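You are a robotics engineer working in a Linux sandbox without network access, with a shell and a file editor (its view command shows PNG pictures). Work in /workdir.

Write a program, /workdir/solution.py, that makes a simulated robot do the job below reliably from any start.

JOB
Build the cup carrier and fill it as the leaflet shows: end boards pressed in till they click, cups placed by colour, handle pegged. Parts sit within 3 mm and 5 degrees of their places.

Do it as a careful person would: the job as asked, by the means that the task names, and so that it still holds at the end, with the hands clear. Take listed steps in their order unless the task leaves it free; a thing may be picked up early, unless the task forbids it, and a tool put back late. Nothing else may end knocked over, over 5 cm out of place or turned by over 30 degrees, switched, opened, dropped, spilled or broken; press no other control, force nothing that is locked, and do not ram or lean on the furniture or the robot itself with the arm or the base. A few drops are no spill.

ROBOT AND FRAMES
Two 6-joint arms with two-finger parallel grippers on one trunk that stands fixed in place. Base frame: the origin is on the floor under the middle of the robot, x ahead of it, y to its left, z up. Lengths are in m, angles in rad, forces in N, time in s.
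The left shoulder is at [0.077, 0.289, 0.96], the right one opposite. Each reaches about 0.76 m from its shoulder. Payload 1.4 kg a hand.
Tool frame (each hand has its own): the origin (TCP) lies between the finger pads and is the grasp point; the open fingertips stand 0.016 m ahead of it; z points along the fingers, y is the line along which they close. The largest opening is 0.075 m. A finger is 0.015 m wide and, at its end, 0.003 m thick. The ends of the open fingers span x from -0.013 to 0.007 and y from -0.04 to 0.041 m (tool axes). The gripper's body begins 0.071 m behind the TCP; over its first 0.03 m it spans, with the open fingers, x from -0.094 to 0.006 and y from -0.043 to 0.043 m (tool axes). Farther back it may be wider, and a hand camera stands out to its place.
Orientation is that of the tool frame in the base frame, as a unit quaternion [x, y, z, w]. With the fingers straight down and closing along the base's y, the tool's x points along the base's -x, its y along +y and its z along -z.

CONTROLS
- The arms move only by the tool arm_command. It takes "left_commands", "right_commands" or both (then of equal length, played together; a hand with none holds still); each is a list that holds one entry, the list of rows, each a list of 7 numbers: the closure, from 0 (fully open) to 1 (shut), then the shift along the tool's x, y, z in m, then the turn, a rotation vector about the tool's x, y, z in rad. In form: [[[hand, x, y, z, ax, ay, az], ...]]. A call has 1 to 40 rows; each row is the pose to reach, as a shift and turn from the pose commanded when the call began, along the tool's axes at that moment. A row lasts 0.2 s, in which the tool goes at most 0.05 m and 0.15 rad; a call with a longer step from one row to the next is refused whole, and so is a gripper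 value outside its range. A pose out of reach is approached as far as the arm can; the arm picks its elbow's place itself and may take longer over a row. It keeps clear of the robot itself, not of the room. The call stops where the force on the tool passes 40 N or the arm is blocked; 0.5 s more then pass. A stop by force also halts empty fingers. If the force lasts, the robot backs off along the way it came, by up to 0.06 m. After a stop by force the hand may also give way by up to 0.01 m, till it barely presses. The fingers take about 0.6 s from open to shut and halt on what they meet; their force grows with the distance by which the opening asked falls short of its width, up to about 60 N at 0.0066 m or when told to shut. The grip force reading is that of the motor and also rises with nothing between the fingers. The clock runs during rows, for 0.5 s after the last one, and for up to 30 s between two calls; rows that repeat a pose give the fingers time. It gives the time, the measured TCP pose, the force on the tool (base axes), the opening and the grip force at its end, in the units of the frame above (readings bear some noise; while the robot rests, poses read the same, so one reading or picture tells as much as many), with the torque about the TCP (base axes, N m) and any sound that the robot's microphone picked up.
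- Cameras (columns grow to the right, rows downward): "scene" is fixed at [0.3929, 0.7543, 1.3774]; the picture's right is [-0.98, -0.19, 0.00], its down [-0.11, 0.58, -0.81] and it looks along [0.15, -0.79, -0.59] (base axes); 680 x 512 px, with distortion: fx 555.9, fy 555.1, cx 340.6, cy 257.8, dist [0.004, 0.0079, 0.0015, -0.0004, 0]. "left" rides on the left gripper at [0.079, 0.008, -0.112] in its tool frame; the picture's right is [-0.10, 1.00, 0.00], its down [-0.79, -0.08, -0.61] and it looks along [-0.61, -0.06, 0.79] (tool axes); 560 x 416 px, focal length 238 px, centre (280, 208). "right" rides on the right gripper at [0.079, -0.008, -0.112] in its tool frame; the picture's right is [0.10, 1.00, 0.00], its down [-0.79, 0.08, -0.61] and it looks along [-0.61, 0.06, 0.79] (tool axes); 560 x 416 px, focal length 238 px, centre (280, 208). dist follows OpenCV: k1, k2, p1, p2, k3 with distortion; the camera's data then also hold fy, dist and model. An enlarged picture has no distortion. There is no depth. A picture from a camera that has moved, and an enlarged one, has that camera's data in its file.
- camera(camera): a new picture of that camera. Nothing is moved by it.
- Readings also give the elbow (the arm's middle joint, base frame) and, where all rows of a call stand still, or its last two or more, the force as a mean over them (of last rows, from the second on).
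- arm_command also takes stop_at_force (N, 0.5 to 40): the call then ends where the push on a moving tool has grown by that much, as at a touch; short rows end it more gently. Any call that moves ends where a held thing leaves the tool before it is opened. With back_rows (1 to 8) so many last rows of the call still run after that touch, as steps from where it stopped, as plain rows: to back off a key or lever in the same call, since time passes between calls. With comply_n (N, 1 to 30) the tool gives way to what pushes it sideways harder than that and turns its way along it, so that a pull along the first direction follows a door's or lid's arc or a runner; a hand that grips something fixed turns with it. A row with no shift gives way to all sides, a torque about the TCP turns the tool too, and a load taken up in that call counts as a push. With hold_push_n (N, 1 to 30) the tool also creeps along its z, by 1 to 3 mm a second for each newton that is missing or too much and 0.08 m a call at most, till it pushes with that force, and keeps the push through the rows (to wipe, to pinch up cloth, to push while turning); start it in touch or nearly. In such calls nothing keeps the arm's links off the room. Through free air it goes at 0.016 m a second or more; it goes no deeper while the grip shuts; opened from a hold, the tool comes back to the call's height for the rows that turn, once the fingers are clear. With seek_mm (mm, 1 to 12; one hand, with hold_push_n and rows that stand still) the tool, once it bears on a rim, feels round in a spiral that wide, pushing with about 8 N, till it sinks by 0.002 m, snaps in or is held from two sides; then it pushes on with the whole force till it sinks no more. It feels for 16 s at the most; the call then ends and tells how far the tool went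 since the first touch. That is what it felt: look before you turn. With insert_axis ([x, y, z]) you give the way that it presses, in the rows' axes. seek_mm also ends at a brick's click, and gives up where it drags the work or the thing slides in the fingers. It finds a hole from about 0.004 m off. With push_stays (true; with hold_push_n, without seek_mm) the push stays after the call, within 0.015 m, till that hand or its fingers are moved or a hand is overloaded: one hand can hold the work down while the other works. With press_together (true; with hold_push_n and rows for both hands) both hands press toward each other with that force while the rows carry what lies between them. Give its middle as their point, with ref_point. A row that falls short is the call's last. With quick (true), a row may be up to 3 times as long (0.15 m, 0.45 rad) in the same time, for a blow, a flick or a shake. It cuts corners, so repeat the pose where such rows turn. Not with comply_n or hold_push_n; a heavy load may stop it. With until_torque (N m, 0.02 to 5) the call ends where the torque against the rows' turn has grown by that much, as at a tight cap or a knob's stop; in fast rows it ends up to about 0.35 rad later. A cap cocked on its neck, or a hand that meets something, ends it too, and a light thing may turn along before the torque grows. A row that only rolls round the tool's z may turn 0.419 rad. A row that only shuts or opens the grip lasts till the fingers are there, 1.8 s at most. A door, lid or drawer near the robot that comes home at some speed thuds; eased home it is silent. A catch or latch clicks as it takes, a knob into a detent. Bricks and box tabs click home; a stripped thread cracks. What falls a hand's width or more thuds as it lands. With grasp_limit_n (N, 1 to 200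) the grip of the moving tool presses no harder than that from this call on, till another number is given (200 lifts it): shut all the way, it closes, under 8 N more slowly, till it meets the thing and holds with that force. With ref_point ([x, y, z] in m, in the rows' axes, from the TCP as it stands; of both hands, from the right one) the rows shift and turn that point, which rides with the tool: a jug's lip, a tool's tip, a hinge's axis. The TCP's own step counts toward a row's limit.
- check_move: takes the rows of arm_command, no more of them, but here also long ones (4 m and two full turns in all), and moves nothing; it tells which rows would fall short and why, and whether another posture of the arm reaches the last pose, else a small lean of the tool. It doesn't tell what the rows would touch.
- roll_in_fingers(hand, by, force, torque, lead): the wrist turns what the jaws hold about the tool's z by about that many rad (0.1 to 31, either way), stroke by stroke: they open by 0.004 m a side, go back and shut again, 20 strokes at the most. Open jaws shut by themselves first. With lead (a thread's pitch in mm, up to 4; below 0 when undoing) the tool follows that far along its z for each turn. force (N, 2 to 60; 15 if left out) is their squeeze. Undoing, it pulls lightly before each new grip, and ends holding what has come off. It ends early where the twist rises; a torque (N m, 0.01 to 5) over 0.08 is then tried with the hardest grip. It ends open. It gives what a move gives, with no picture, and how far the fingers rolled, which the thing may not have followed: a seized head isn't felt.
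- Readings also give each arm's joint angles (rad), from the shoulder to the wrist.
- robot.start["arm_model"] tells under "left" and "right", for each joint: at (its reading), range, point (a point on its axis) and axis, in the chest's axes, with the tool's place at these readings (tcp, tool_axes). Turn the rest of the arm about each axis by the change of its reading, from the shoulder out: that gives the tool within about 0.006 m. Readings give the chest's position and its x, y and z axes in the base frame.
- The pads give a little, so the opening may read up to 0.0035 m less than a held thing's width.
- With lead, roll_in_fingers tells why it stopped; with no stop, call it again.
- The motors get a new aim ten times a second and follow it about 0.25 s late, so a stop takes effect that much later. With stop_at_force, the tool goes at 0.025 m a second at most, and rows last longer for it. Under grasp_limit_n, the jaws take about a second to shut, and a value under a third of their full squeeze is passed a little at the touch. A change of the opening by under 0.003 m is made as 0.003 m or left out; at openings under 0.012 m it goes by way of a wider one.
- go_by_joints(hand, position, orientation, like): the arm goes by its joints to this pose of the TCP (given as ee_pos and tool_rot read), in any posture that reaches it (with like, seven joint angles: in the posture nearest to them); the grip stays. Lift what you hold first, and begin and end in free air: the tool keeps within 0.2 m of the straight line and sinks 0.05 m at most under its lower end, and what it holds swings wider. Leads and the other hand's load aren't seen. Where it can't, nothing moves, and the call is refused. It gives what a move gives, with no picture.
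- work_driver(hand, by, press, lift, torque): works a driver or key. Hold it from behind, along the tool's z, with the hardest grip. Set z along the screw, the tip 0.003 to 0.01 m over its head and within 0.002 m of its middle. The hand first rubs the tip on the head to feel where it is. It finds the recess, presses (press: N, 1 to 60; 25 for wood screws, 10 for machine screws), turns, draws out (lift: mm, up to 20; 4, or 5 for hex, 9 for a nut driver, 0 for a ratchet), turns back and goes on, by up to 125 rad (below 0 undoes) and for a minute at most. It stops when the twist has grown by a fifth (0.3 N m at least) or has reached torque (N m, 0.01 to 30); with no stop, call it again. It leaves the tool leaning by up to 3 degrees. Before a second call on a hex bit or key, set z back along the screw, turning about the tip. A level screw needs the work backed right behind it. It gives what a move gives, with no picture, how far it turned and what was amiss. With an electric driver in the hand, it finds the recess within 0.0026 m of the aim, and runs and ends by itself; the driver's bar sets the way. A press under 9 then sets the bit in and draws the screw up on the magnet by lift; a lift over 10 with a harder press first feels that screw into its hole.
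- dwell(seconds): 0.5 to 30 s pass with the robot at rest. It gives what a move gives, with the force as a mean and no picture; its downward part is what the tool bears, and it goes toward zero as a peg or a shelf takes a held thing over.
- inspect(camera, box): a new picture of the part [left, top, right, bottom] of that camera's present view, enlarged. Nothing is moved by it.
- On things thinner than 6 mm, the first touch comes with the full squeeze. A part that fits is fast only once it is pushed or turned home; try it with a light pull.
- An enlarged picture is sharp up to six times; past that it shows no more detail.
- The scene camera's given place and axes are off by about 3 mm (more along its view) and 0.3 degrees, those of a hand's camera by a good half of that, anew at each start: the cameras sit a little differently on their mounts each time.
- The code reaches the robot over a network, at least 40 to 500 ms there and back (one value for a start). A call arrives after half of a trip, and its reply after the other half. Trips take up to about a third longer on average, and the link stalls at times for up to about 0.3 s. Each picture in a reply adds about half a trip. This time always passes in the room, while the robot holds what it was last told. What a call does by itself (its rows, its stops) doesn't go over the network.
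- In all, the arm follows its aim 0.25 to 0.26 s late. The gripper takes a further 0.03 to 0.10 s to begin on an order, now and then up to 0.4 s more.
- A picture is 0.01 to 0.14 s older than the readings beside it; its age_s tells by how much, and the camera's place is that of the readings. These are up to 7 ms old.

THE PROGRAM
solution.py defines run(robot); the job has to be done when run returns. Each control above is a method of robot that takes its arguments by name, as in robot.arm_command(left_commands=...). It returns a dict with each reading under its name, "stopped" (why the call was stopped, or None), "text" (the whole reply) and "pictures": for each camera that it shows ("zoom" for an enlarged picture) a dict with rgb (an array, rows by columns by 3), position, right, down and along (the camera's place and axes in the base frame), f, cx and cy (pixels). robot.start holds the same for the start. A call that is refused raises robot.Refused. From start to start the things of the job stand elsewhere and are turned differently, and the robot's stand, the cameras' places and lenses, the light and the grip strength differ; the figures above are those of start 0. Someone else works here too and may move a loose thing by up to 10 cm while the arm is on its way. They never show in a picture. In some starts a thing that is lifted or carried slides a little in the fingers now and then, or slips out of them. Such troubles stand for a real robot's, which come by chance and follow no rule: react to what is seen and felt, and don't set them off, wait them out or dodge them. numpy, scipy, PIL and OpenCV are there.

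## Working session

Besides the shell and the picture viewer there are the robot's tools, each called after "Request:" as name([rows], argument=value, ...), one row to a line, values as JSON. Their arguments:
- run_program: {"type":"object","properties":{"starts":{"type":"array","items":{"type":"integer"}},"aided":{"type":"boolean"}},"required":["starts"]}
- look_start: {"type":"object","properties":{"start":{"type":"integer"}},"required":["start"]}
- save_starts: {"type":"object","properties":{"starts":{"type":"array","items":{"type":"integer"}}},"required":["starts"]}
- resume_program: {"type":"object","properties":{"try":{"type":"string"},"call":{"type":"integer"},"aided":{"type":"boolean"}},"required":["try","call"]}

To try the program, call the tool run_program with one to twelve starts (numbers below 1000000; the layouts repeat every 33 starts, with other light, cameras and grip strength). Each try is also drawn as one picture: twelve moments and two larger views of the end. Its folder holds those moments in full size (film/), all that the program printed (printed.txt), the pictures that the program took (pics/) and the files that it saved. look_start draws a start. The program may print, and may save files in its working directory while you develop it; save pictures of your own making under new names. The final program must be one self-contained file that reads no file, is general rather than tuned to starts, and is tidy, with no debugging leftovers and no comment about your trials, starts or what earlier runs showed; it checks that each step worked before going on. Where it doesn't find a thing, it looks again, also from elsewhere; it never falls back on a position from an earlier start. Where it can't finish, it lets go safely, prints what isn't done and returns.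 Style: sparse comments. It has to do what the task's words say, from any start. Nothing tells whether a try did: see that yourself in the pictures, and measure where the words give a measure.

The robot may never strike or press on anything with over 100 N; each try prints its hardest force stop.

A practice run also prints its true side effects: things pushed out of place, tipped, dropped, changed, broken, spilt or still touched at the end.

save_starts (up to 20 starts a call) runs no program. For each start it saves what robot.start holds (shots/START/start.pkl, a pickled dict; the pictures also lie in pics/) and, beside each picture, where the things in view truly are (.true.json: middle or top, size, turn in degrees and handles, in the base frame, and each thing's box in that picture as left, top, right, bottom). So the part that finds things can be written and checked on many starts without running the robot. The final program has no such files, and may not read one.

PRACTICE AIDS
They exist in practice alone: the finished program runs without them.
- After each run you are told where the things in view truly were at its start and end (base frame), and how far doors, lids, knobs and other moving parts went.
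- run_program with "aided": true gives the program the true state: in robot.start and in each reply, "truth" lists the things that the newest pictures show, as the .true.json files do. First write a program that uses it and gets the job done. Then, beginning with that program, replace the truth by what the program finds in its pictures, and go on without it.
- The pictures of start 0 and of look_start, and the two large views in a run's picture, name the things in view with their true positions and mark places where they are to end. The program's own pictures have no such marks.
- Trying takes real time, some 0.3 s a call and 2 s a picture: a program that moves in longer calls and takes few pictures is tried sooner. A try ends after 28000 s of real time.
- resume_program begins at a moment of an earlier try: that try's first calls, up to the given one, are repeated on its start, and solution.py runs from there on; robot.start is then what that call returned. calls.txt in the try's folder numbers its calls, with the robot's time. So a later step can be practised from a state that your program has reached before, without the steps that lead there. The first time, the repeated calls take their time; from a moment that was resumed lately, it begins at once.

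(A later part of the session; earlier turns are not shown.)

```bash
cd /workdir; ls -la . dev dev/src; wc -l dev/src/*.py
```

```text
.:
total 40
drwxr-xr-x  7 agent agent 4096 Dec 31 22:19 .
drwxr-xr-x 22 root  root  4096 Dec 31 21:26 ..
drwxr-xr-x  5 agent agent 4096 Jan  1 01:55 dev
drwxr-xr-x  2 agent agent 4096 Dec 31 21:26 pics
drwxr-xr-x 31 agent agent 4096 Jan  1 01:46 runs
drwxr-xr-x 35 agent agent 4096 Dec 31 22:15 shots
-rw-r--r--  1 agent agent 1691 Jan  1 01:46 solution.py
drwxr-xr-x  3 agent agent 4096 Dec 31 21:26 start0

dev:
total 932
drwxr-xr-x 5 agent agent   4096 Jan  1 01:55 .
drwxr-xr-x 7 agent agent   4096 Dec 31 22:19 ..
-rw-r--r-- 1 agent agent   4953 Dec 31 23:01 X.pkl
drwxr-xr-x 2 agent agent   4096 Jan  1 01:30 __pycache__
-rw-r--r-- 1 agent agent 302380 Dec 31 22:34 cal1.pkl
-rw-r--r-- 1 agent agent   2298 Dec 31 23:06 dbg.py
-rw-r--r-- 1 agent agent    602 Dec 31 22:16 grid.py
-rw-r--r-- 1 agent agent   3060 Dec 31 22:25 k.py
-rw-r--r-- 1 agent agent    841 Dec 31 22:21 kin0.py
-rw-r--r-- 1 agent agent   3029 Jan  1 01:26 map0.pkl
-rw-r--r-- 1 agent agent   3029 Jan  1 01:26 map1.pkl
-rw-r--r-- 1 agent agent   3029 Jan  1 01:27 map12.pkl
-rw-r--r-- 1 agent agent   3029 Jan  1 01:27 map14.pkl
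-rw-r--r-- 1 agent agent   3029 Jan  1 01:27 map15.pkl
-rw-r--r-- 1 agent agent   3029 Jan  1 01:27 map16.pkl
-rw-r--r-- 1 agent agent   3029 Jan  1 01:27 map21.pkl
-rw-r--r-- 1 agent agent   3029 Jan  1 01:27 map28.pkl
-rw-r--r-- 1 agent agent   3029 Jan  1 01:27 map3.pkl
-rw-r--r-- 1 agent agent   3029 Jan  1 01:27 map5.pkl
-rw-r--r-- 1 agent agent    556 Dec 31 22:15 mont.py
-rw-r--r-- 1 agent agent   2284 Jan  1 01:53 o0
-rw-r--r-- 1 agent agent   2138 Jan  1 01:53 o1
-rw-r--r-- 1 agent agent 126414 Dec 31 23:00 obs.pkl
-rw-r--r-- 1 agent agent   2245 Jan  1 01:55 off.py
-rw-r--r-- 1 agent agent   1795 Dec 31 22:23 rect.py
-rw-r--r-- 1 agent agent   2502 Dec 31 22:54 sf.py
-rw-r--r-- 1 agent agent     94 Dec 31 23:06 spy.py
drwxr-xr-x 2 agent agent   4096 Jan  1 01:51 src
-rw-r--r-- 1 agent agent   3649 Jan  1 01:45 st0.pkl
-rw-r--r-- 1 agent agent   3649 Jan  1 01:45 st1.pkl
-rw-r--r-- 1 agent agent   3649 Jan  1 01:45 st12.pkl
-rw-r--r-- 1 agent agent   3649 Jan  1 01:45 st14.pkl
-rw-r--r-- 1 agent agent   3649 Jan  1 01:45 st15.pkl
-rw-r--r-- 1 agent agent   3649 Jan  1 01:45 st16.pkl
-rw-r--r-- 1 agent agent   3649 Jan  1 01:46 st21.pkl
-rw-r--r-- 1 agent agent   3649 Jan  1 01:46 st28.pkl
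-rw-r--r-- 1 agent agent   3649 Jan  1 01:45 st5.pkl
-rw-r--r-- 1 agent agent   9470 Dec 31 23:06 sv0.pkl
-rw-r--r-- 1 agent agent   9470 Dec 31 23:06 sv1.pkl
-rw-r--r-- 1 agent agent   9470 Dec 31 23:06 sv12.pkl
-rw-r--r-- 1 agent agent   9470 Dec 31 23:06 sv14.pkl
-rw-r--r-- 1 agent agent   9470 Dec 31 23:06 sv15.pkl
-rw-r--r-- 1 agent agent   9470 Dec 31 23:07 sv16.pkl
-rw-r--r-- 1 agent agent   9470 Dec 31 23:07 sv21.pkl
-rw-r--r-- 1 agent agent   9470 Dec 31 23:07 sv28.pkl
-rw-r--r-- 1 agent agent   9470 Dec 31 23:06 sv3.pkl
-rw-r--r-- 1 agent agent   9470 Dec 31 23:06 sv5.pkl
-rw-r--r-- 1 agent agent    744 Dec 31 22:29 t1.py
-rw-r--r-- 1 agent agent   1315 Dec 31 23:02 t10.py
-rw-r--r-- 1 agent agent    862 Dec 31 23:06 t11.py
-rw-r--r-- 1 agent agent   1058 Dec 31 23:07 t12.py
-rw-r--r-- 1 agent agent    557 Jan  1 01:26 t13.py
-rw-r--r-- 1 agent agent   1364 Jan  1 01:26 t14.py
-rw-r--r-- 1 agent agent    861 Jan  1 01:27 t15.py
-rw-r--r-- 1 agent agent   1036 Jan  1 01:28 t16.py
-rw-r--r-- 1 agent agent    486 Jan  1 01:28 t17.py
-rw-r--r-- 1 agent agent   2137 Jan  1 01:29 t18.py
-rw-r--r-- 1 agent agent    512 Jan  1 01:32 t19.py
-rw-r--r-- 1 agent agent   1627 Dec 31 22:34 t2.py
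-rw-r--r-- 1 agent agent   1275 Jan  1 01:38 t20.py
-rw-r--r-- 1 agent agent   1162 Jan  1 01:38 t21.py
-rw-r--r-- 1 agent agent   1143 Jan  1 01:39 t22.py
-rw-r--r-- 1 agent agent    509 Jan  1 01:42 t23.py
-rw-r--r-- 1 agent agent   1123 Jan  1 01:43 t24.py
-rw-r--r-- 1 agent agent    831 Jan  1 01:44 t25.py
-rw-r--r-- 1 agent agent   1255 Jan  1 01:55 t26.py
-rw-r--r-- 1 agent agent   2380 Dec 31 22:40 t3.py
-rw-r--r-- 1 agent agent    855 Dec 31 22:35 t4.py
-rw-r--r-- 1 agent agent    424 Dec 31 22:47 t5.py
-rw-r--r-- 1 agent agent    501 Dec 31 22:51 t6.py
-rw-r--r-- 1 agent agent    650 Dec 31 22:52 t7.py
-rw-r--r-- 1 agent agent   1480 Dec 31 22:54 t8.py
-rw-r--r-- 1 agent agent   2692 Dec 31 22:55 t9.py
-rw-r--r-- 1 agent agent 137785 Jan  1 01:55 tab.pkl
-rw-r--r-- 1 agent agent   1042 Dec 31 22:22 top.py
drwxr-xr-x 2 agent agent   4096 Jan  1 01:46 v

dev/src:
total 76
drwxr-xr-x 2 agent agent  4096 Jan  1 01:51 .
drwxr-xr-x 5 agent agent  4096 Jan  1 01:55 ..
-rw-r--r-- 1 agent agent  1766 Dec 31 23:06 a_geom.py
-rw-r--r-- 1 agent agent  7737 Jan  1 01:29 b_shapes.py
-rw-r--r-- 1 agent agent 13208 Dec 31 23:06 c_vision.py
-rw-r--r-- 1 agent agent  2523 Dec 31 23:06 d_kin.py
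-rw-r--r-- 1 agent agent  4033 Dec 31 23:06 e_find.py
-rw-r--r-- 1 agent agent  8436 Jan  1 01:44 f_hand.py
-rw-r--r-- 1 agent agent  3482 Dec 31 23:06 g_survey.py
-rw-r--r-- 1 agent agent  3944 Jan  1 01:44 h_stock.py
-rw-r--r-- 1 agent agent  9191 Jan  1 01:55 i_plan.py
   82 dev/src/a_geom.py
  154 dev/src/b_shapes.py
  280 dev/src/c_vision.py
   46 dev/src/d_kin.py
   84 dev/src/e_find.py
  163 dev/src/f_hand.py
   76 dev/src/g_survey.py
   80 dev/src/h_stock.py
  173 dev/src/i_plan.py
 1138 total
```

```bash
cd /workdir; cat dev/src/a_geom.py dev/src/b_shapes.py
```

```text
import itertools
import math

import cv2
import numpy as np
from scipy import ndimage
from scipy.optimize import least_squares
from scipy.spatial import cKDTree
from scipy.spatial.transform import Rotation

MM = 1e-3
DEG = math.pi / 180
TABLE = 0.73
EX, EY, EZ = np.eye(3)
DOWN = np.diag([-1.0, 1.0, -1.0, 1.0])
norm, inv = np.linalg.norm, np.linalg.inv


class Failed(Exception):
    pass


# ---------------------------------------------------------------- poses

def ramp(x, lo, hi):
    return np.clip((x - lo) / (hi - lo), 0, 1)


def unit(v):
    return v / np.maximum(norm(v, axis=-1, keepdims=True), 1e-12)


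def wrap(a, period=2 * math.pi):
    return (a + period / 2) % period - period / 2


def pose(p=(0, 0, 0), r=(0, 0, 0)):
    T = np.eye(4)
    T[:3, :3] = r if np.ndim(r) == 2 else cv2.Rodrigues(np.array(r, float))[0]
    T[:3, 3] = p
    return T


def shift(x=0.0, y=0.0, z=0.0):
    return pose((x, y, z))


def turn(x=0.0, y=0.0, z=0.0):
    return pose(r=(x, y, z))


def flat(x, y, yaw, z=TABLE):
    return pose((x, y, z), (0, 0, yaw))


def hanging(x, y, z, heading=0.0, lean=0.0, sway=0.0):
    """A tool pose with the fingers down; angles in degrees, a lean takes the fingertips toward the heading."""
    return flat(x, y, heading * DEG, z) @ turn(y=-lean * DEG) @ turn(x=sway * DEG) @ DOWN


def twist(T):
    return np.r_[T[:3, 3], Rotation.from_matrix(T[:3, :3]).as_rotvec()]


def untwist(d):
    return pose(d[:3], d[3:])


def apply(T, X):
    return np.asarray(X) @ T[:3, :3].T + T[:3, 3]


def yaw_of(T):
    return math.atan2(T[1, 0], T[0, 0])


def between(A, B, s):
    return A @ untwist(s * twist(inv(A) @ B))


def spread(xy, z, tilt, yaw):
    return np.array([xy * MM, xy * MM, z * MM, tilt * DEG, tilt * DEG, yaw * DEG])
# ---------------------------------------------------------------- shapes of the parts (drawn in mm)

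def trapezoids(loops, normal):
    u = unit(np.cross(normal, np.eye(3)[np.argmin(np.abs(normal))]))
    v = np.cross(normal, u)
    a = np.vstack(loops)
    b = np.vstack([np.roll(loop, -1, 0) for loop in loops])
    ua, ub = a @ u, b @ u
    cuts = np.unique(np.round(ua, 4))
    out = []
    for lo, hi in zip(cuts, cuts[1:]):
        k = (ua - (lo + hi) / 2) * (ub - (lo + hi) / 2) < 0
        p, q = (a[k] + (b[k] - a[k]) * ((c - ua[k]) / (ub[k] - ua[k]))[:, None] for c in (lo, hi))
        order = np.argsort((p + q) @ v)
        out += [[p[i], q[i], q[j], p[j]] for i, j in zip(order[::2], order[1::2])]
    return out


def band(lower, upper):
    n = len(lower)
    return [[np.array([lower[i], lower[(i + 1) % n], upper[(i + 1) % n], upper[i]])] for i in range(n)]


def tube(rings):
    return [face for lower, upper in zip(rings, rings[1:]) for face in band(lower, upper)]


def solid(rings, holes=(), pockets=()):
    """Faces of a body lofted through rings; holes run right through it, pockets open at its last ring."""
    faces = tube(rings)
    for h in (*holes, *pockets):
        faces += tube([ring[::-1] for ring in h])
    faces.append([rings[0][::-1]] + [h[0] for h in holes])
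    faces.append([rings[-1]] + [h[-1][::-1] for h in (*holes, *pockets)])
    return faces + [[h[0]] for h in pockets]


class Shape:
    """A mesh: quads that hide things, and edges with the normals of their two faces."""

    def __init__(self, faces, hue=None, grain=4):
        self.hue = hue
        quads, normals, sides = [], [], {}
        for loops in faces:
            loops = [p[norm(p - np.roll(p, 1, 0), axis=1) > 1e-6] for p in loops]
            area = np.cross(loops[0], np.roll(loops[0], -1, 0)).sum(0) if len(loops[0]) > 2 else np.zeros(3)
            if norm(area) < 1e-6:
                continue
            n = unit(area)
            simple = len(loops) == 1 and len(loops[0]) <= 4
            parts = [loops[0][[0, 1, 2, -1]]] if simple else trapezoids(loops, n)
            quads += parts
            normals += [n] * len(parts)
            for p in loops:
                keys = [tuple(x) for x in np.round(p, 4)]
                for a, b in zip(keys, keys[1:] + keys[:1]):
                    sides[a, b] = n
        edges = [(a, b, n, sides[b, a]) for (a, b), n in sides.items()
                 if a < b and (b, a) in sides and n @ sides[b, a] < 0.9995]
        self.a, self.b, self.n1, self.n2 = np.array(edges).transpose(1, 0, 2) * [[[MM]], [[MM]], [[1]], [[1]]]
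        self.sharp = (self.n1 * self.n2).sum(1) < 0.87
        self.quads, self.normals = np.array(quads) * MM, np.array(normals)
        self.lo, self.hi = self.quads.min((0, 1)), self.quads.max((0, 1))
        self.centre, self.radius = (self.lo + self.hi) / 2, norm(self.hi - self.lo) / 2
        self.corners = np.array(list(itertools.product(*zip(self.lo, self.hi))))
        dots = np.vstack([scatter(quad, n, grain * MM) for quad, n in zip(self.quads, self.normals)])
        keep = np.unique(np.round(dots[:, :3] / (0.6 * grain * MM)), axis=0, return_index=True)[1]
        self.dots, self.facing = dots[keep, :3], dots[keep, 3:]


def scatter(quad, normal, gap):
    a, b, c, d = quad
    u = np.linspace(0, 1, int(max(norm(b - a), norm(c - d)) / gap) + 2)[:, None, None]
    v = np.linspace(0, 1, int(max(norm(d - a), norm(c - b)) / gap) + 2)[:, None]
    X = ((a + u * (b - a)) * (1 - v) + (d + u * (c - d)) * v).reshape(-1, 3)
    return np.c_[X, np.tile(normal, (len(X), 1))]


def oblong(hx, hy, z, x=0, y=0, cut=0):
    pts = [(hx, cut - hy), (hx, hy - cut), (hx - cut, hy), (cut - hx, hy),
           (-hx, hy - cut), (-hx, cut - hy), (cut - hx, -hy), (hx - cut, -hy)]
    return np.array([(x + a, y + b, z) for a, b in (pts if cut else pts[1::2])], float)


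def circle(r, z, x=0, n=32):
    a = np.arange(n) * 2 * math.pi / n
    return np.c_[x + r * np.cos(a), r * np.sin(a), np.full(n, float(z))]


def block(x0, x1, y0, y1, z0, z1):
    return solid([oblong((x1 - x0) / 2, (y1 - y0) / 2, z, (x0 + x1) / 2, (y0 + y1) / 2) for z in (z0, z1)])


def plate(half, thick, holes=()):
    """An upright board along x from the right half of its outline: rows of (x, z, bevel, up)."""
    half = np.array([(*p, 0, 0)[:4] for p in half], float)
    x, z, bevel, up = np.vstack([half, half[::-1] * [-1, 1, 1, 1]]).T
    face = z - bevel * up
    rings = [np.c_[x, y + 0 * x, h] for y, h in
             ((thick / 2, face), (thick / 2 - bevel, z), (bevel - thick / 2, z), (-thick / 2, face))]
    return solid(rings, holes)


def notch(x, width, mouth, root, cut, bevel=0):
    up = 1 if mouth > root else -1
    h = up * width / 2
    pts = [(x + h + up * cut, mouth, bevel, up), (x + h, mouth - up * cut), (x + h, root),
           (x - h, root), (x - h, mouth - up * cut), (x - h - up * cut, mouth, bevel, up)]
    return [p for p in pts if p[0] > 0]


def window(hx, hz, z, y):
    return oblong(hx, hz, 0, 0, z)[:, [0, 2, 1]] + [0, y, 0]


def pocket(hx, hy, x, y, cut):
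    return [oblong(hx, hy, 6, x, y), oblong(hx, hy, 14 - cut, x, y), oblong(hx + cut, hy + cut, 14, x, y)]


PITCH = 62
HOLE_Z = 122
PEG_X = 107
END_EDGE = [(74, 50), (40, 66), (18.5, 100), (18.5, 131), (11.5, 138)]
CUP_WALL = [(18.6, 0), (21.7, 8), (23.5, 36), (24.4, 72), (21.3, 72), (0.1, 8)]

BASE = Shape(solid([oblong(116, 77, z, cut=5) for z in (0, 14)], pockets=(
    [pocket(107.5, 3.4, 0, y, 1) for y in (-PITCH, 0, PITCH)]
    + [pocket(4.3, 10.3, x, y, 1) for x in (-93, 93) for y in (-31, 31)])), 'wood')
LONG = Shape(plate([(106, 0, 1, -1), (107, 1), (107, 50, 1, 1)] + notch(93, 9, 50, 29, 2, 1)
                   + notch(31, 9, 50, 29, 2, 1), 6), 'wood')
CROSS = Shape(plate(notch(0, 7.2, 0, 21, 2) + notch(PITCH, 7.2, 0, 21, 2) + [(74, 0), (74, 42)], 8), 'wood')
END = Shape(plate(notch(0, 7.2, 8, 29, 2) + [(21, 8), (21, 1.5), (22.5, 0), (39.5, 0), (41, 1.5), (41, 8)]
                  + notch(PITCH, 7.2, 8, 29, 2) + [(74, 8)] + END_EDGE, 8,
                  [[window(7.5 + c, 8.6 + c, HOLE_Z, y) for c, y in ((1.2, 4), (0, 2.8), (0, -2.8), (1.2, -4))]]),
            'wood')
BAR = Shape(solid([oblong(122, 7, z, cut=2.5) for z in (-8, 8)],
                  [[circle(r, z, x, 16) for r, z in ((3.3, -8), (3.3, 7.5), (3.8, 8))] for x in (-PEG_X, PEG_X)]), 'wood')
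PEG = Shape(solid([circle(r, z, n=24) for r, z in
                   ((1.8, -24), (3, -21.5), (3, 0), (6.8, 0), (6.8, 22.5), (4.9, 25))]), 'red')
CUPS = {hue: Shape(solid([circle(r, z) for r, z in CUP_WALL]), hue) for hue in ('blue', 'white', 'green')}
RACK = Shape(block(-56, 56, -125, 125, 0, 20))
LEAFLET = Shape(solid([oblong(2, 210, 0, 2), oblong(2, 210, 265, 142)]), 'white', 8)
STAND = Shape(solid([oblong(50, 22, z) for z in (0, 30)],
                    [[circle(3.5, z, x, 12) for z in (0, 30)] for x in (-25, 25)]), 'wood')

# The finger, in tool axes: (height over the TCP, its back edge in x, its thickness).
FINGER_CUTS = [(-16, -5, 3), (0, -19, 6), (10, -29, 8), (30, -60, 16), (45, -96, 23), (62, -96, 25)]
FINGERS = [Shape(solid([oblong((6.5 - x) / 2, t / 2, -h, (6.5 + x) / 2, side * t / 2)
                        for h, x, t in FINGER_CUTS[::-1]])) for side in (-1, 1)]
PALM = Shape(block(-96, 7, -44, 44, -90, -62) + solid([circle(32, z, -44, 8) for z in (-200, -90)]), grain=9)
BOOM = Shape(block(-15, 70, -14, 14, -128, -115) + block(66, 102, -26, 26, -140, -106), grain=9)
LIMBS = [Shape(block(-45, 45, -45, 45, -40, 300), grain=25), Shape(block(-40, 285, -40, 40, -20, 95), grain=25),
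         Shape(block(-35, 35, -40, 40, -105, 35), grain=20)]
TRUNK = Shape(block(-100, 70, -70, 70, 600, 860) + block(-100, 110, -240, 240, 860, 1150), grain=20)
```

```bash
cd /workdir; cat dev/src/c_vision.py dev/src/d_kin.py dev/src/e_find.py
```

```text
# ---------------------------------------------------------------- fitting the shapes to pictures

class Node:
    """A frame that rides on its parent; it may carry a shape, and `play` is how far it may be from where it was."""

    def __init__(self, name, shape=None, T=None, parent=None, play=None):
        self.name, self.shape, self.parent, self.play = name, shape, parent, play
        self.T = np.eye(4) if T is None else T
        self.seat = None

    def world(self):
        return self.T if self.parent is None else self.parent.world() @ self.T

    def chain(self):
        return [self] + ([] if self.parent is None else self.parent.chain())

    def attach(self, parent):
        T = self.world()
        self.parent, self.T = parent, T if parent is None else inv(parent.world()) @ T

    def dots(self):
        return apply(self.world(), self.shape.dots)

    def middle(self):
        return apply(self.world(), self.shape.centre)


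def camera_pose(picture):
    u, _, vt = np.linalg.svd(np.c_[picture['right'], picture['down'], picture['along']])
    return pose(picture['position'], u @ vt)


def sample(image, uv):
    flat_uv = np.asarray(uv, np.float32).reshape(-1, 2)
    n = len(flat_uv)
    grid = np.zeros((n // 1024 + 1, 1024, 2), np.float32)
    grid.reshape(-1, 2)[:n] = flat_uv
    out = cv2.remap(image, grid, None, cv2.INTER_LINEAR, borderMode=cv2.BORDER_REPLICATE)
    return out.reshape(-1, *image.shape[2:])[:n].reshape(np.shape(uv)[:-1] + image.shape[2:])


def hue_score(tone, hue):
    """How well tones (log colours, less that of the cloth) agree with a hue."""
    a, b, light = tone[..., 0] - tone[..., 1], tone[..., 1] - tone[..., 2], tone.mean(-1)
    if hue == 'wood':
        return ramp(a + b, 0.35, 0.58) * ramp(b - 0.35 * a, -0.05, 0.05) * ramp(a, 0, 0.1)
    if hue == 'red':
        return ramp(a - 2 * b, 0.1, 0.35) * ramp(a, 0.2, 0.4)
    if hue == 'green':
        return ramp(b - a, 0.15, 0.3) * ramp(a, 0.1, 0)
    if hue == 'blue':
        return ramp(-a - b, 0.15, 0.35)
    if hue == 'white':
        return ramp(np.hypot(a - 0.17, b - 0.2), 0.2, 0.12) * ramp(light, -0.7, -0.4)
    if hue == 'dark':
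        return ramp(light, -0.1, -0.4)
    return ramp(np.hypot(a, b), 0.14, 0.07)


class View:
    """A hand's picture, taken from the frame `eye` past the nodes in `body`."""

    def __init__(self, picture, eye, body=(), cloth=None):
        self.eye, self.body = eye, list(body)
        self.f = float(picture['f'])
        self.c = np.array([picture['cx'], picture['cy']], float) - PIXEL_MIDDLE
        self.rgb = np.ascontiguousarray(picture['rgb'])
        self.size = np.array(self.rgb.shape[1::-1])
        self.cloth = self.commonest_tone() if cloth is None else cloth
        self.tones = {}

    def commonest_tone(self):
        spots = np.mgrid[0.3:0.7:0.005, -0.45:0.45:0.005, TABLE:TABLE + 1].reshape(3, -1).T
        tone = np.log(sample(cv2.blur(self.rgb, (5, 5)), self.project(spots[self.sees(spots, [])])) + 14.0)
        chroma = np.diff(tone)
        near = norm(chroma[::20, None] - chroma, axis=2) < 0.04
        return np.median(tone[near[near.sum(1).argmax()]], 0).astype(np.float32)

    def tone(self, blur):
        if blur not in self.tones:
            self.tones[blur] = np.log(cv2.GaussianBlur(self.rgb.astype(np.float32), (0, 0), blur) + 14) - self.cloth
        return self.tones[blur]

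    def freeze(self):
        """Cuts the view loose from its hand, which may then move on."""
        self.eye = Node('eye', T=self.eye.world())
        self.body = [Node(n.name, n.shape, inv(self.eye.T) @ n.world(), self.eye) for n in self.body]
        return self

    def cover(self, nodes):
        """The pixels that the nodes or the robot take up."""
        mask = np.zeros(self.rgb.shape[:2], np.uint8)
        for node in [*nodes, *self.body]:
            P = apply(inv(self.eye.world()) @ node.world(), node.shape.quads)
            for quad in np.round(self.pixels(P[P[..., 2].min(1) > 0.01])).astype(np.int32):
                cv2.fillConvexPoly(mask, quad, 1)
        return cv2.dilate(mask, np.ones((5, 5), np.uint8))

    def pixels(self, P):
        return self.f * P[..., :2] / np.maximum(P[..., 2:], 1e-3) + self.c

    def project(self, X):
        return self.pixels(apply(inv(self.eye.world()), X))

    def inside(self, uv, margin=2):
        return ((uv >= margin) & (uv <= self.size - 1 - margin)).all(-1)

    def rays(self, uv):
        uv = np.asarray(uv, float)
        return np.concatenate([(uv - self.c) / self.f, np.ones(uv.shape[:-1] + (1,))], -1)

    def on_level(self, uv, z):
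        T = self.eye.world()
        d = self.rays(uv) @ T[:3, :3].T
        return T[:3, 3] + d * ((z - T[2, 3]) / d[..., 2:])

    def sees(self, X, hiders, slack=0.4 * MM):
        from_world = inv(self.eye.world())
        P = apply(from_world, X)
        seen = (P[:, 2] > 0.02) & self.inside(self.pixels(P))
        reach = 1 - slack / norm(P, axis=1)
        for node in [*self.body, *hiders]:
            pick = np.flatnonzero(seen)
            if not len(pick):
                break
            s, T = node.shape, from_world @ node.world()
            origin, d = inv(T)[:3, 3], P[pick] @ T[:3, :3] + 1e-12
            t0, t1 = (s.lo - origin) / d, (s.hi - origin) / d
            enter, leave = np.minimum(t0, t1).max(1), np.maximum(t0, t1).min(1)
            near = (enter <= leave) & (leave > 0) & (enter < reach[pick])
            if not near.any():
                continue
            pick, d = pick[near], d[near]
            depth = ((s.quads[:, 0] - origin) * s.normals).sum(1)
            front = depth < -1e-7
            V = s.quads[front] - origin
            walls = np.cross(V, np.roll(V, -1, 1)).transpose(1, 2, 0)
            i, j = np.nonzero(np.logical_and.reduce([d @ wall <= 1e-14 for wall in walls]))
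            t = depth[front][j] / np.minimum((d[i] * s.normals[front][j]).sum(1), -1e-12)
            seen[pick[i[t < reach[pick[i]]]]] = False
        return seen

    def shows(self, node, hiders):
        """The area, in pixels, over which the node should show, and the part of it that has its hue."""
        T, s = node.world(), node.shape
        step = len(s.dots) // 400 + 1
        X = apply(T, s.dots[::step] + 0.5 * MM * s.facing[::step])
        sight = self.eye.world()[:3, 3] - X
        area = (sight * (s.facing[::step] @ T[:3, :3].T)).sum(1) / norm(sight, axis=1) ** 3
        area = np.maximum(area, 0) * self.sees(X, hiders) * step * (3.5 * MM * self.f) ** 2
        return area.sum(), area @ hue_score(sample(self.tone(0.7), self.project(X)), s.hue)


PIXEL_MIDDLE = 0.5


class Outline:
    """Points on the edges of a node that a view can see, and the picture's edges near each of them."""

    def __init__(self, view, node, hiders, gap):
        self.view, self.node = view, node
        s, T = node.shape, inv(view.eye.world()) @ node.world()
        sight = unit(inv(T)[:3, 3] - (s.a + s.b) / 2)
        f1, f2 = (s.n1 * sight).sum(1), (s.n2 * sight).sum(1)
        rim = (f1 > 0) != (f2 > 0)
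        A, B = apply(T, s.a), apply(T, s.b)
        k = np.flatnonzero((rim | (s.sharp & (f1 > 0))) & (np.maximum(A[:, 2], B[:, 2]) > 0.03))
        length = norm(np.cross(s.b[k] - s.a[k], sight[k]), axis=1) * view.f / np.maximum((A + B)[k, 2] / 2, 0.08)
        count = np.clip(np.round(length / gap), 1, 150).astype(int)
        e = np.repeat(k, count)
        along = (np.arange(len(e)) - np.repeat(np.cumsum(count) - count, count) + 0.5) / np.repeat(count, count)
        span = np.repeat(length / count, count)
        X = s.a[e] + (s.b - s.a)[e] * along[:, None]
        ok = span > 1.2
        ok[ok] = view.sees(apply(node.world(), X[ok]), hiders)
        e = e[ok]
        self.X, self.span, self.rim = X[ok], np.minimum(span[ok], gap), rim[e]
        self.tangent, self.out = unit(s.b - s.a)[e], unit(s.n1 + s.n2)[e]
        self.weight = self.span / gap
        self.edge = e

    def locate(self):
        T = inv(self.view.eye.world()) @ self.node.world()
        self.P = apply(T, self.X)
        return self.view.pixels(self.P)

    def aim(self):
        self.uv = self.locate()
        R = (inv(self.view.eye.world()) @ self.node.world())[:3, :3]
        self.along = unit(self.view.pixels(self.P + 1e-4 * self.tangent @ R.T) - self.uv)
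        self.normal = self.along[:, ::-1] * [1, -1]
        outward = self.view.pixels(self.P + 1e-4 * self.out @ R.T) - self.uv
        self.normal *= np.where((self.normal * outward).sum(1) < 0, -1, 1)[:, None]

    def profile(self, reach, blur):
        """Strength of the picture's edges along each point's normal."""
        self.aim()
        step = max(0.5, blur * 0.6)
        pad = int(round((1.2 + blur) / step))
        offsets = np.arange(-int(reach / step) - pad, int(reach / step) + pad + 1) * step
        side = np.linspace(-0.4, 0.4, 5)[:, None, None] * self.span[:, None] * self.along
        grid = (self.uv + side)[:, :, None] + offsets[:, None] * self.normal[:, None]
        tone = sample(self.view.tone(blur), grid).mean(0)
        slope = (tone[:, pad + 1:tone.shape[1] - pad + 1] - tone[:, pad - 1:-pad - 1]) * (0.6 + blur) / step
        grey = slope.mean(2)
        strength = np.sqrt(grey ** 2 + 1.5 * ((slope - grey[..., None]) ** 2).sum(2))
        own = hue_score(tone, self.node.shape.hue)
        inner, outer = own[:, :-2 * pad], own[:, 2 * pad:]
        fits = np.where(self.rim[:, None], inner, np.maximum(inner, outer))
        return offsets[pad:-pad], strength, 0.1 + 0.9 * fits

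    def search(self, reach, blur):
        offsets, g, fits = self.profile(reach, blur)
        left, mid, right = g[:, :-2], g[:, 1:-1], g[:, 2:]
        worth = np.where((mid > left) & (mid >= right), ramp(mid, 0.015, 0.3) ** 0.7 * fits[:, 1:-1], 0)
        where = offsets[1:-1] + (offsets[1] - offsets[0]) * np.clip(
            (right - left) / np.maximum(2 * (2 * mid - left - right), 1e-9), -0.5, 0.5)
        top = np.argsort(-worth, 1)[:, :5]
        self.found, self.worth = np.take_along_axis(where, top, 1), np.take_along_axis(worth, top, 1)

    def match(self, width):
        miss = self.found - ((self.locate() - self.uv) * self.normal).sum(1)[:, None]
        w = self.worth * np.exp(-0.5 * (miss / width) ** 2)
        total = w.sum(1)
        return (w * miss).sum(1) / (total + 1e-9), total / (total + 0.12)

    def jacobian(self, free):
        eye, P = self.view.eye.world(), self.P
        grad = np.c_[self.normal, -(self.normal * P[:, :2]).sum(1) / P[:, 2]] * (self.view.f / P[:, 2:]) @ eye[:3, :3].T
        X = apply(eye, P)
        J = np.zeros((len(P), 6 * len(free)))
        for i, node in enumerate(free):
            sign = (node in self.node.chain()) - (node in self.view.eye.chain())
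            if sign:
                T = node.world()
                J[:, 6 * i:6 * i + 6] = sign * np.c_[grad @ T[:3, :3], np.cross(X - T[:3, 3], grad) @ T[:3, :3]]
        return J


COARSE = [(14, 2.0, 6, 3), (7, 1.2, 3, 1.5), (4, 0.7, 1.5, 0.7), (3, 0.7, 0.8, 0.6)]
FINE = COARSE[1:]


class Fit:
    """Moves the nodes in `free` (node: spread of its prior) till the edges of `nodes` lie on those in the views."""

    def __init__(self, views, nodes, hiders, free, stages=COARSE, priors=None, gap=9):
        order = list(free)
        priors = {**{n: n.T if n.seat is None else n.seat for n in order}, **(priors or {})}
        stiff = np.concatenate([np.maximum(free[n], 1e-6) ** -2.0 for n in order] or [np.zeros(0)])
        H = np.diag(stiff)
        for k, (reach, blur, wide, narrow) in enumerate(stages):
            if k in (0, len(stages) - 2):
                lines = [Outline(v, n, hiders, gap) for v in views for n in nodes]
                lines = [o for o in lines if len(o.X)]
            for o in lines:
                o.search(reach, blur)
            J = np.vstack([o.jacobian(order) for o in lines] or [np.zeros((0, len(stiff)))])
            for width in np.geomspace(wide, narrow, 6) if lines and order else ():
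                miss, w = np.hstack([np.array(o.match(width)) * [o.weight ** 0, o.weight] for o in lines])
                w = w / (1.0 + width) ** 2
                off = np.concatenate([twist(inv(priors[n]) @ n.T) for n in order])
                H = J.T @ (J * w[:, None]) + np.diag(stiff)
                step = 1.3 * np.linalg.solve(H, J.T @ (w * miss) - stiff * off)
                for i, n in enumerate(order):
                    n.T = n.T @ untwist(step[6 * i:6 * i + 6])
        self.lines, self.order, self.covariance = lines, order, np.linalg.inv(H)
        self.cost = sum(((twist(inv(priors[n]) @ n.T) / np.maximum(free[n], 1e-6)) ** 2).sum() for n in order)
        for o in lines:
            o.hold = o.match(0.8)[1]

    def support(self, nodes, view=None):
        """The share of the nodes' edge points that the pictures bear out, and their number."""
        lines = [o for o in self.lines if o.node in nodes and view in (None, o.view)]
        count = sum(o.weight.sum() for o in lines)
        return sum((o.hold * o.weight).sum() for o in lines) / max(count, 1e-6), count

    def doubt(self, node):
        i = 6 * self.order.index(node)
        return np.sqrt(np.diag(self.covariance)[i:i + 6])
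# ---------------------------------------------------------------- the arm's joints

Q_LOW = np.array([-2.583, -1.536, 0.035, -1.536, 0.035, -2.059])
Q_HIGH = np.array([3.019, 2.059, 3.054, 1.536, 3.107, 2.059])
UPPER_ARM, FOREARM, FOREARM_BEND = 0.264, math.hypot(0.245, 0.06), math.atan2(0.06, 0.245)
WRIST_LINK, WRIST = 0.074, np.array([-0.044, 0.0, -0.1663])


def links(side, q):
    """The frames of the six joints and the tool's pose; side is 1 for the left arm, -1 for the right."""
    steps = [(shift(0.06, 0.3 * side, 0.96), turn(z=-side * q[0])), (shift(x=0.02), turn(y=q[1])),
             (shift(z=UPPER_ARM), turn(y=q[2] - math.pi / 2)), (shift(0.245, 0, 0.06), turn(y=q[3] - math.pi / 2)),
             (shift(z=-WRIST_LINK), turn(x=side * (q[4] - math.pi / 2))), (np.eye(4), turn(z=side * q[5]))]
    frames = list(itertools.accumulate((a @ b for a, b in steps), np.matmul))
    return frames + [frames[-1] @ DOWN @ pose(-WRIST)]


def forward(side, q):
    return links(side, q)[-1]


def joint_rates(side, q):
    frames = links(side, q)
    axes = np.array([sign * F[:3, k] for F, k, sign in zip(frames, (2, 1, 1, 1, 0, 2), (-side, 1, 1, 1, side, side))])
    arms = frames[-1][:3, 3] - np.array([F[:3, 3] for F in frames[:6]])
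    return np.r_[np.cross(axes, arms).T, axes.T]


def backward(side, T, offsets=0.0):
    """Joint angles (elbow up) for one pose or a stack of poses, and how far they stay inside their limits."""
    R = T[..., :3, :3]
    x, y, z = np.moveaxis(T[..., :3, 3] + R @ WRIST - [0.06, 0.3 * side, 0.96], -1, 0)
    az = np.arctan2(y, x)
    c, s = np.cos(az)[..., None], np.sin(az)[..., None]
    M = R @ DOWN[:3, :3]
    radial, sideways, up = c * M[..., 0, :] + s * M[..., 1, :], c * M[..., 1, :] - s * M[..., 0, :], M[..., 2, :]
    pitch = np.arctan2(radial[..., 2], up[..., 2])
    r, h = np.hypot(x, y) - 0.02 + WRIST_LINK * np.sin(pitch), z + WRIST_LINK * np.cos(pitch)
    cos_elbow = (r * r + h * h - UPPER_ARM ** 2 - FOREARM ** 2) / (2 * UPPER_ARM * FOREARM)
    elbow = np.arccos(np.clip(cos_elbow, -1, 1))
    q2 = np.arctan2(r, h) - np.arctan2(FOREARM * np.sin(elbow), UPPER_ARM + FOREARM * np.cos(elbow))
    q3 = elbow + FOREARM_BEND
    q = np.stack([-side * az, q2, q3, pitch + math.pi - q2 - q3,
                  math.pi / 2 - side * np.arcsin(np.clip(sideways[..., 2], -1, 1)),
                  side * np.arctan2(sideways[..., 0], sideways[..., 1])], -1) - offsets
    return q, np.minimum(np.minimum(q - Q_LOW, Q_HIGH - q).min(-1), 3 * (0.97 - cos_elbow))
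# ---------------------------------------------------------------- finding things on the table

CELL = 2 * MM
ANYWHERE = np.array([[0.1, -0.76], [1.0, 0.76]])


def lattice(bounds):
    return np.stack(np.meshgrid(*(np.arange(lo, hi, CELL) for lo, hi in bounds.T), indexing='ij'), -1)


def overhead(views, hue, spots, z, known):
    """A map of the level z: 1 where the views show the hue, -1 where they show another, 0 where unseen."""
    total, weight = np.zeros((2,) + spots.shape[:2], np.float32)
    for view in views:
        T = inv(view.eye.world())
        P = (spots @ T[:3, :2].T + (T[:3, 2] * z + T[:3, 3])).astype(np.float32)
        uv = view.pixels(P).astype(np.float32)
        free = 1 - view.cover(known).astype(np.float32)
        score = (2 * hue_score(view.tone(0.7), hue) - 1) * free
        w = (P[..., 2] > 0.05) * (0.4 / norm(P, axis=-1)) ** 3
        total += w * cv2.remap(score.astype(np.float32), uv, None, cv2.INTER_LINEAR)
        weight += w * cv2.remap(free, uv, None, cv2.INTER_LINEAR)
    return total / (weight + 0.02)


def table_bounds(views):
    spots = lattice(ANYWHERE)
    cloth = ndimage.binary_opening(overhead(views, 'cloth', spots, TABLE, []) > 0.3, np.ones((7, 7)))
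    labels, count = ndimage.label(cloth)
    if not count:
        raise Failed('the table is not in sight')
    sizes = np.bincount(labels.ravel())[1:]
    return np.percentile(spots[np.isin(labels, 1 + np.flatnonzero(sizes > 0.3 * sizes.max()))], [0.2, 99.8], axis=0)


def footprint(root, nodes):
    quads = np.vstack([apply(inv(root.world()) @ n.world(), n.shape.quads) for n in nodes])[..., 1::-1] / CELL
    half = int(norm(quads, axis=-1).max()) + 7
    inner = np.zeros((2 * half + 1,) * 2, np.uint8)
    for quad in np.round((quads + half) * 16).astype(np.int32):
        cv2.fillConvexPoly(inner, quad, 1, shift=4)
    inner = ndimage.binary_fill_holes(inner)
    away = ndimage.distance_transform_edt(~inner)
    ring = (away > 1) & (away < 5.5)
    return (inner / inner.sum() - 0.7 * ring / ring.sum()).astype(np.float32), half


def likely_places(views, root, nodes, known, bounds, level, period):
    """Poses on the table at which the nodes' footprint stands out, best first."""
    template, half = footprint(root, nodes)
    spots = lattice(bounds + [[-half * CELL], [half * CELL]])
    seen = overhead(views, nodes[0].shape.hue, spots, TABLE + level, known)
    best, yaws = np.full((2,) + seen.shape, -1, np.float32)
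    for yaw in np.arange(0, period + 1e-6, min(2.5 / half, 0.26)):
        M = cv2.getRotationMatrix2D((half, half), yaw / DEG, 1)
        score = cv2.filter2D(seen, -1, cv2.warpAffine(template, M, template.shape))
        yaws[score > best] = yaw
        best = np.maximum(best, score)
    best[((spots < bounds[0]) | (spots > bounds[1])).any(-1)] = -1
    while best.max() > 0.35:
        k = np.unravel_index(best.argmax(), best.shape)
        yield flat(*spots[k], yaws[k])
        best[norm(spots - spots[k], axis=-1) < 0.014] = -1


def evidence(views, nodes, hiders, fit):
    """From 0 to 1: how well edges and hues bear the nodes out."""
    area, hue = np.sum([v.shows(n, hiders) for v in views for n in nodes], 0)
    share, count = fit.support(nodes)
    return share * min(1, 1.25 * hue / (area + 1e-6)) * count / (count + 2)


def search(views, root, nodes, known, bounds, level, period, play=spread(8, 0, 0, 5), count=5):
    """Puts `root` where the views show its nodes best, and tells the evidence for that."""
    best = 0.0, root.T
    hiders = known + nodes
    for place in itertools.islice(likely_places(views, root, nodes, known, bounds, level, period), count):
        for yaw in (0, math.pi)[:1 + (period > math.pi)]:
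            root.T = place @ turn(z=yaw)
            chosen = sorted(views, key=lambda v: -v.shows(nodes[len(nodes) // 2], hiders)[0])[:4]
            fit = Fit(chosen, nodes, hiders, {root: play})
            best = max(best, (evidence(chosen, nodes, hiders, fit), root.T), key=lambda b: b[0])
    root.T = best[1]
    return best[0]
```

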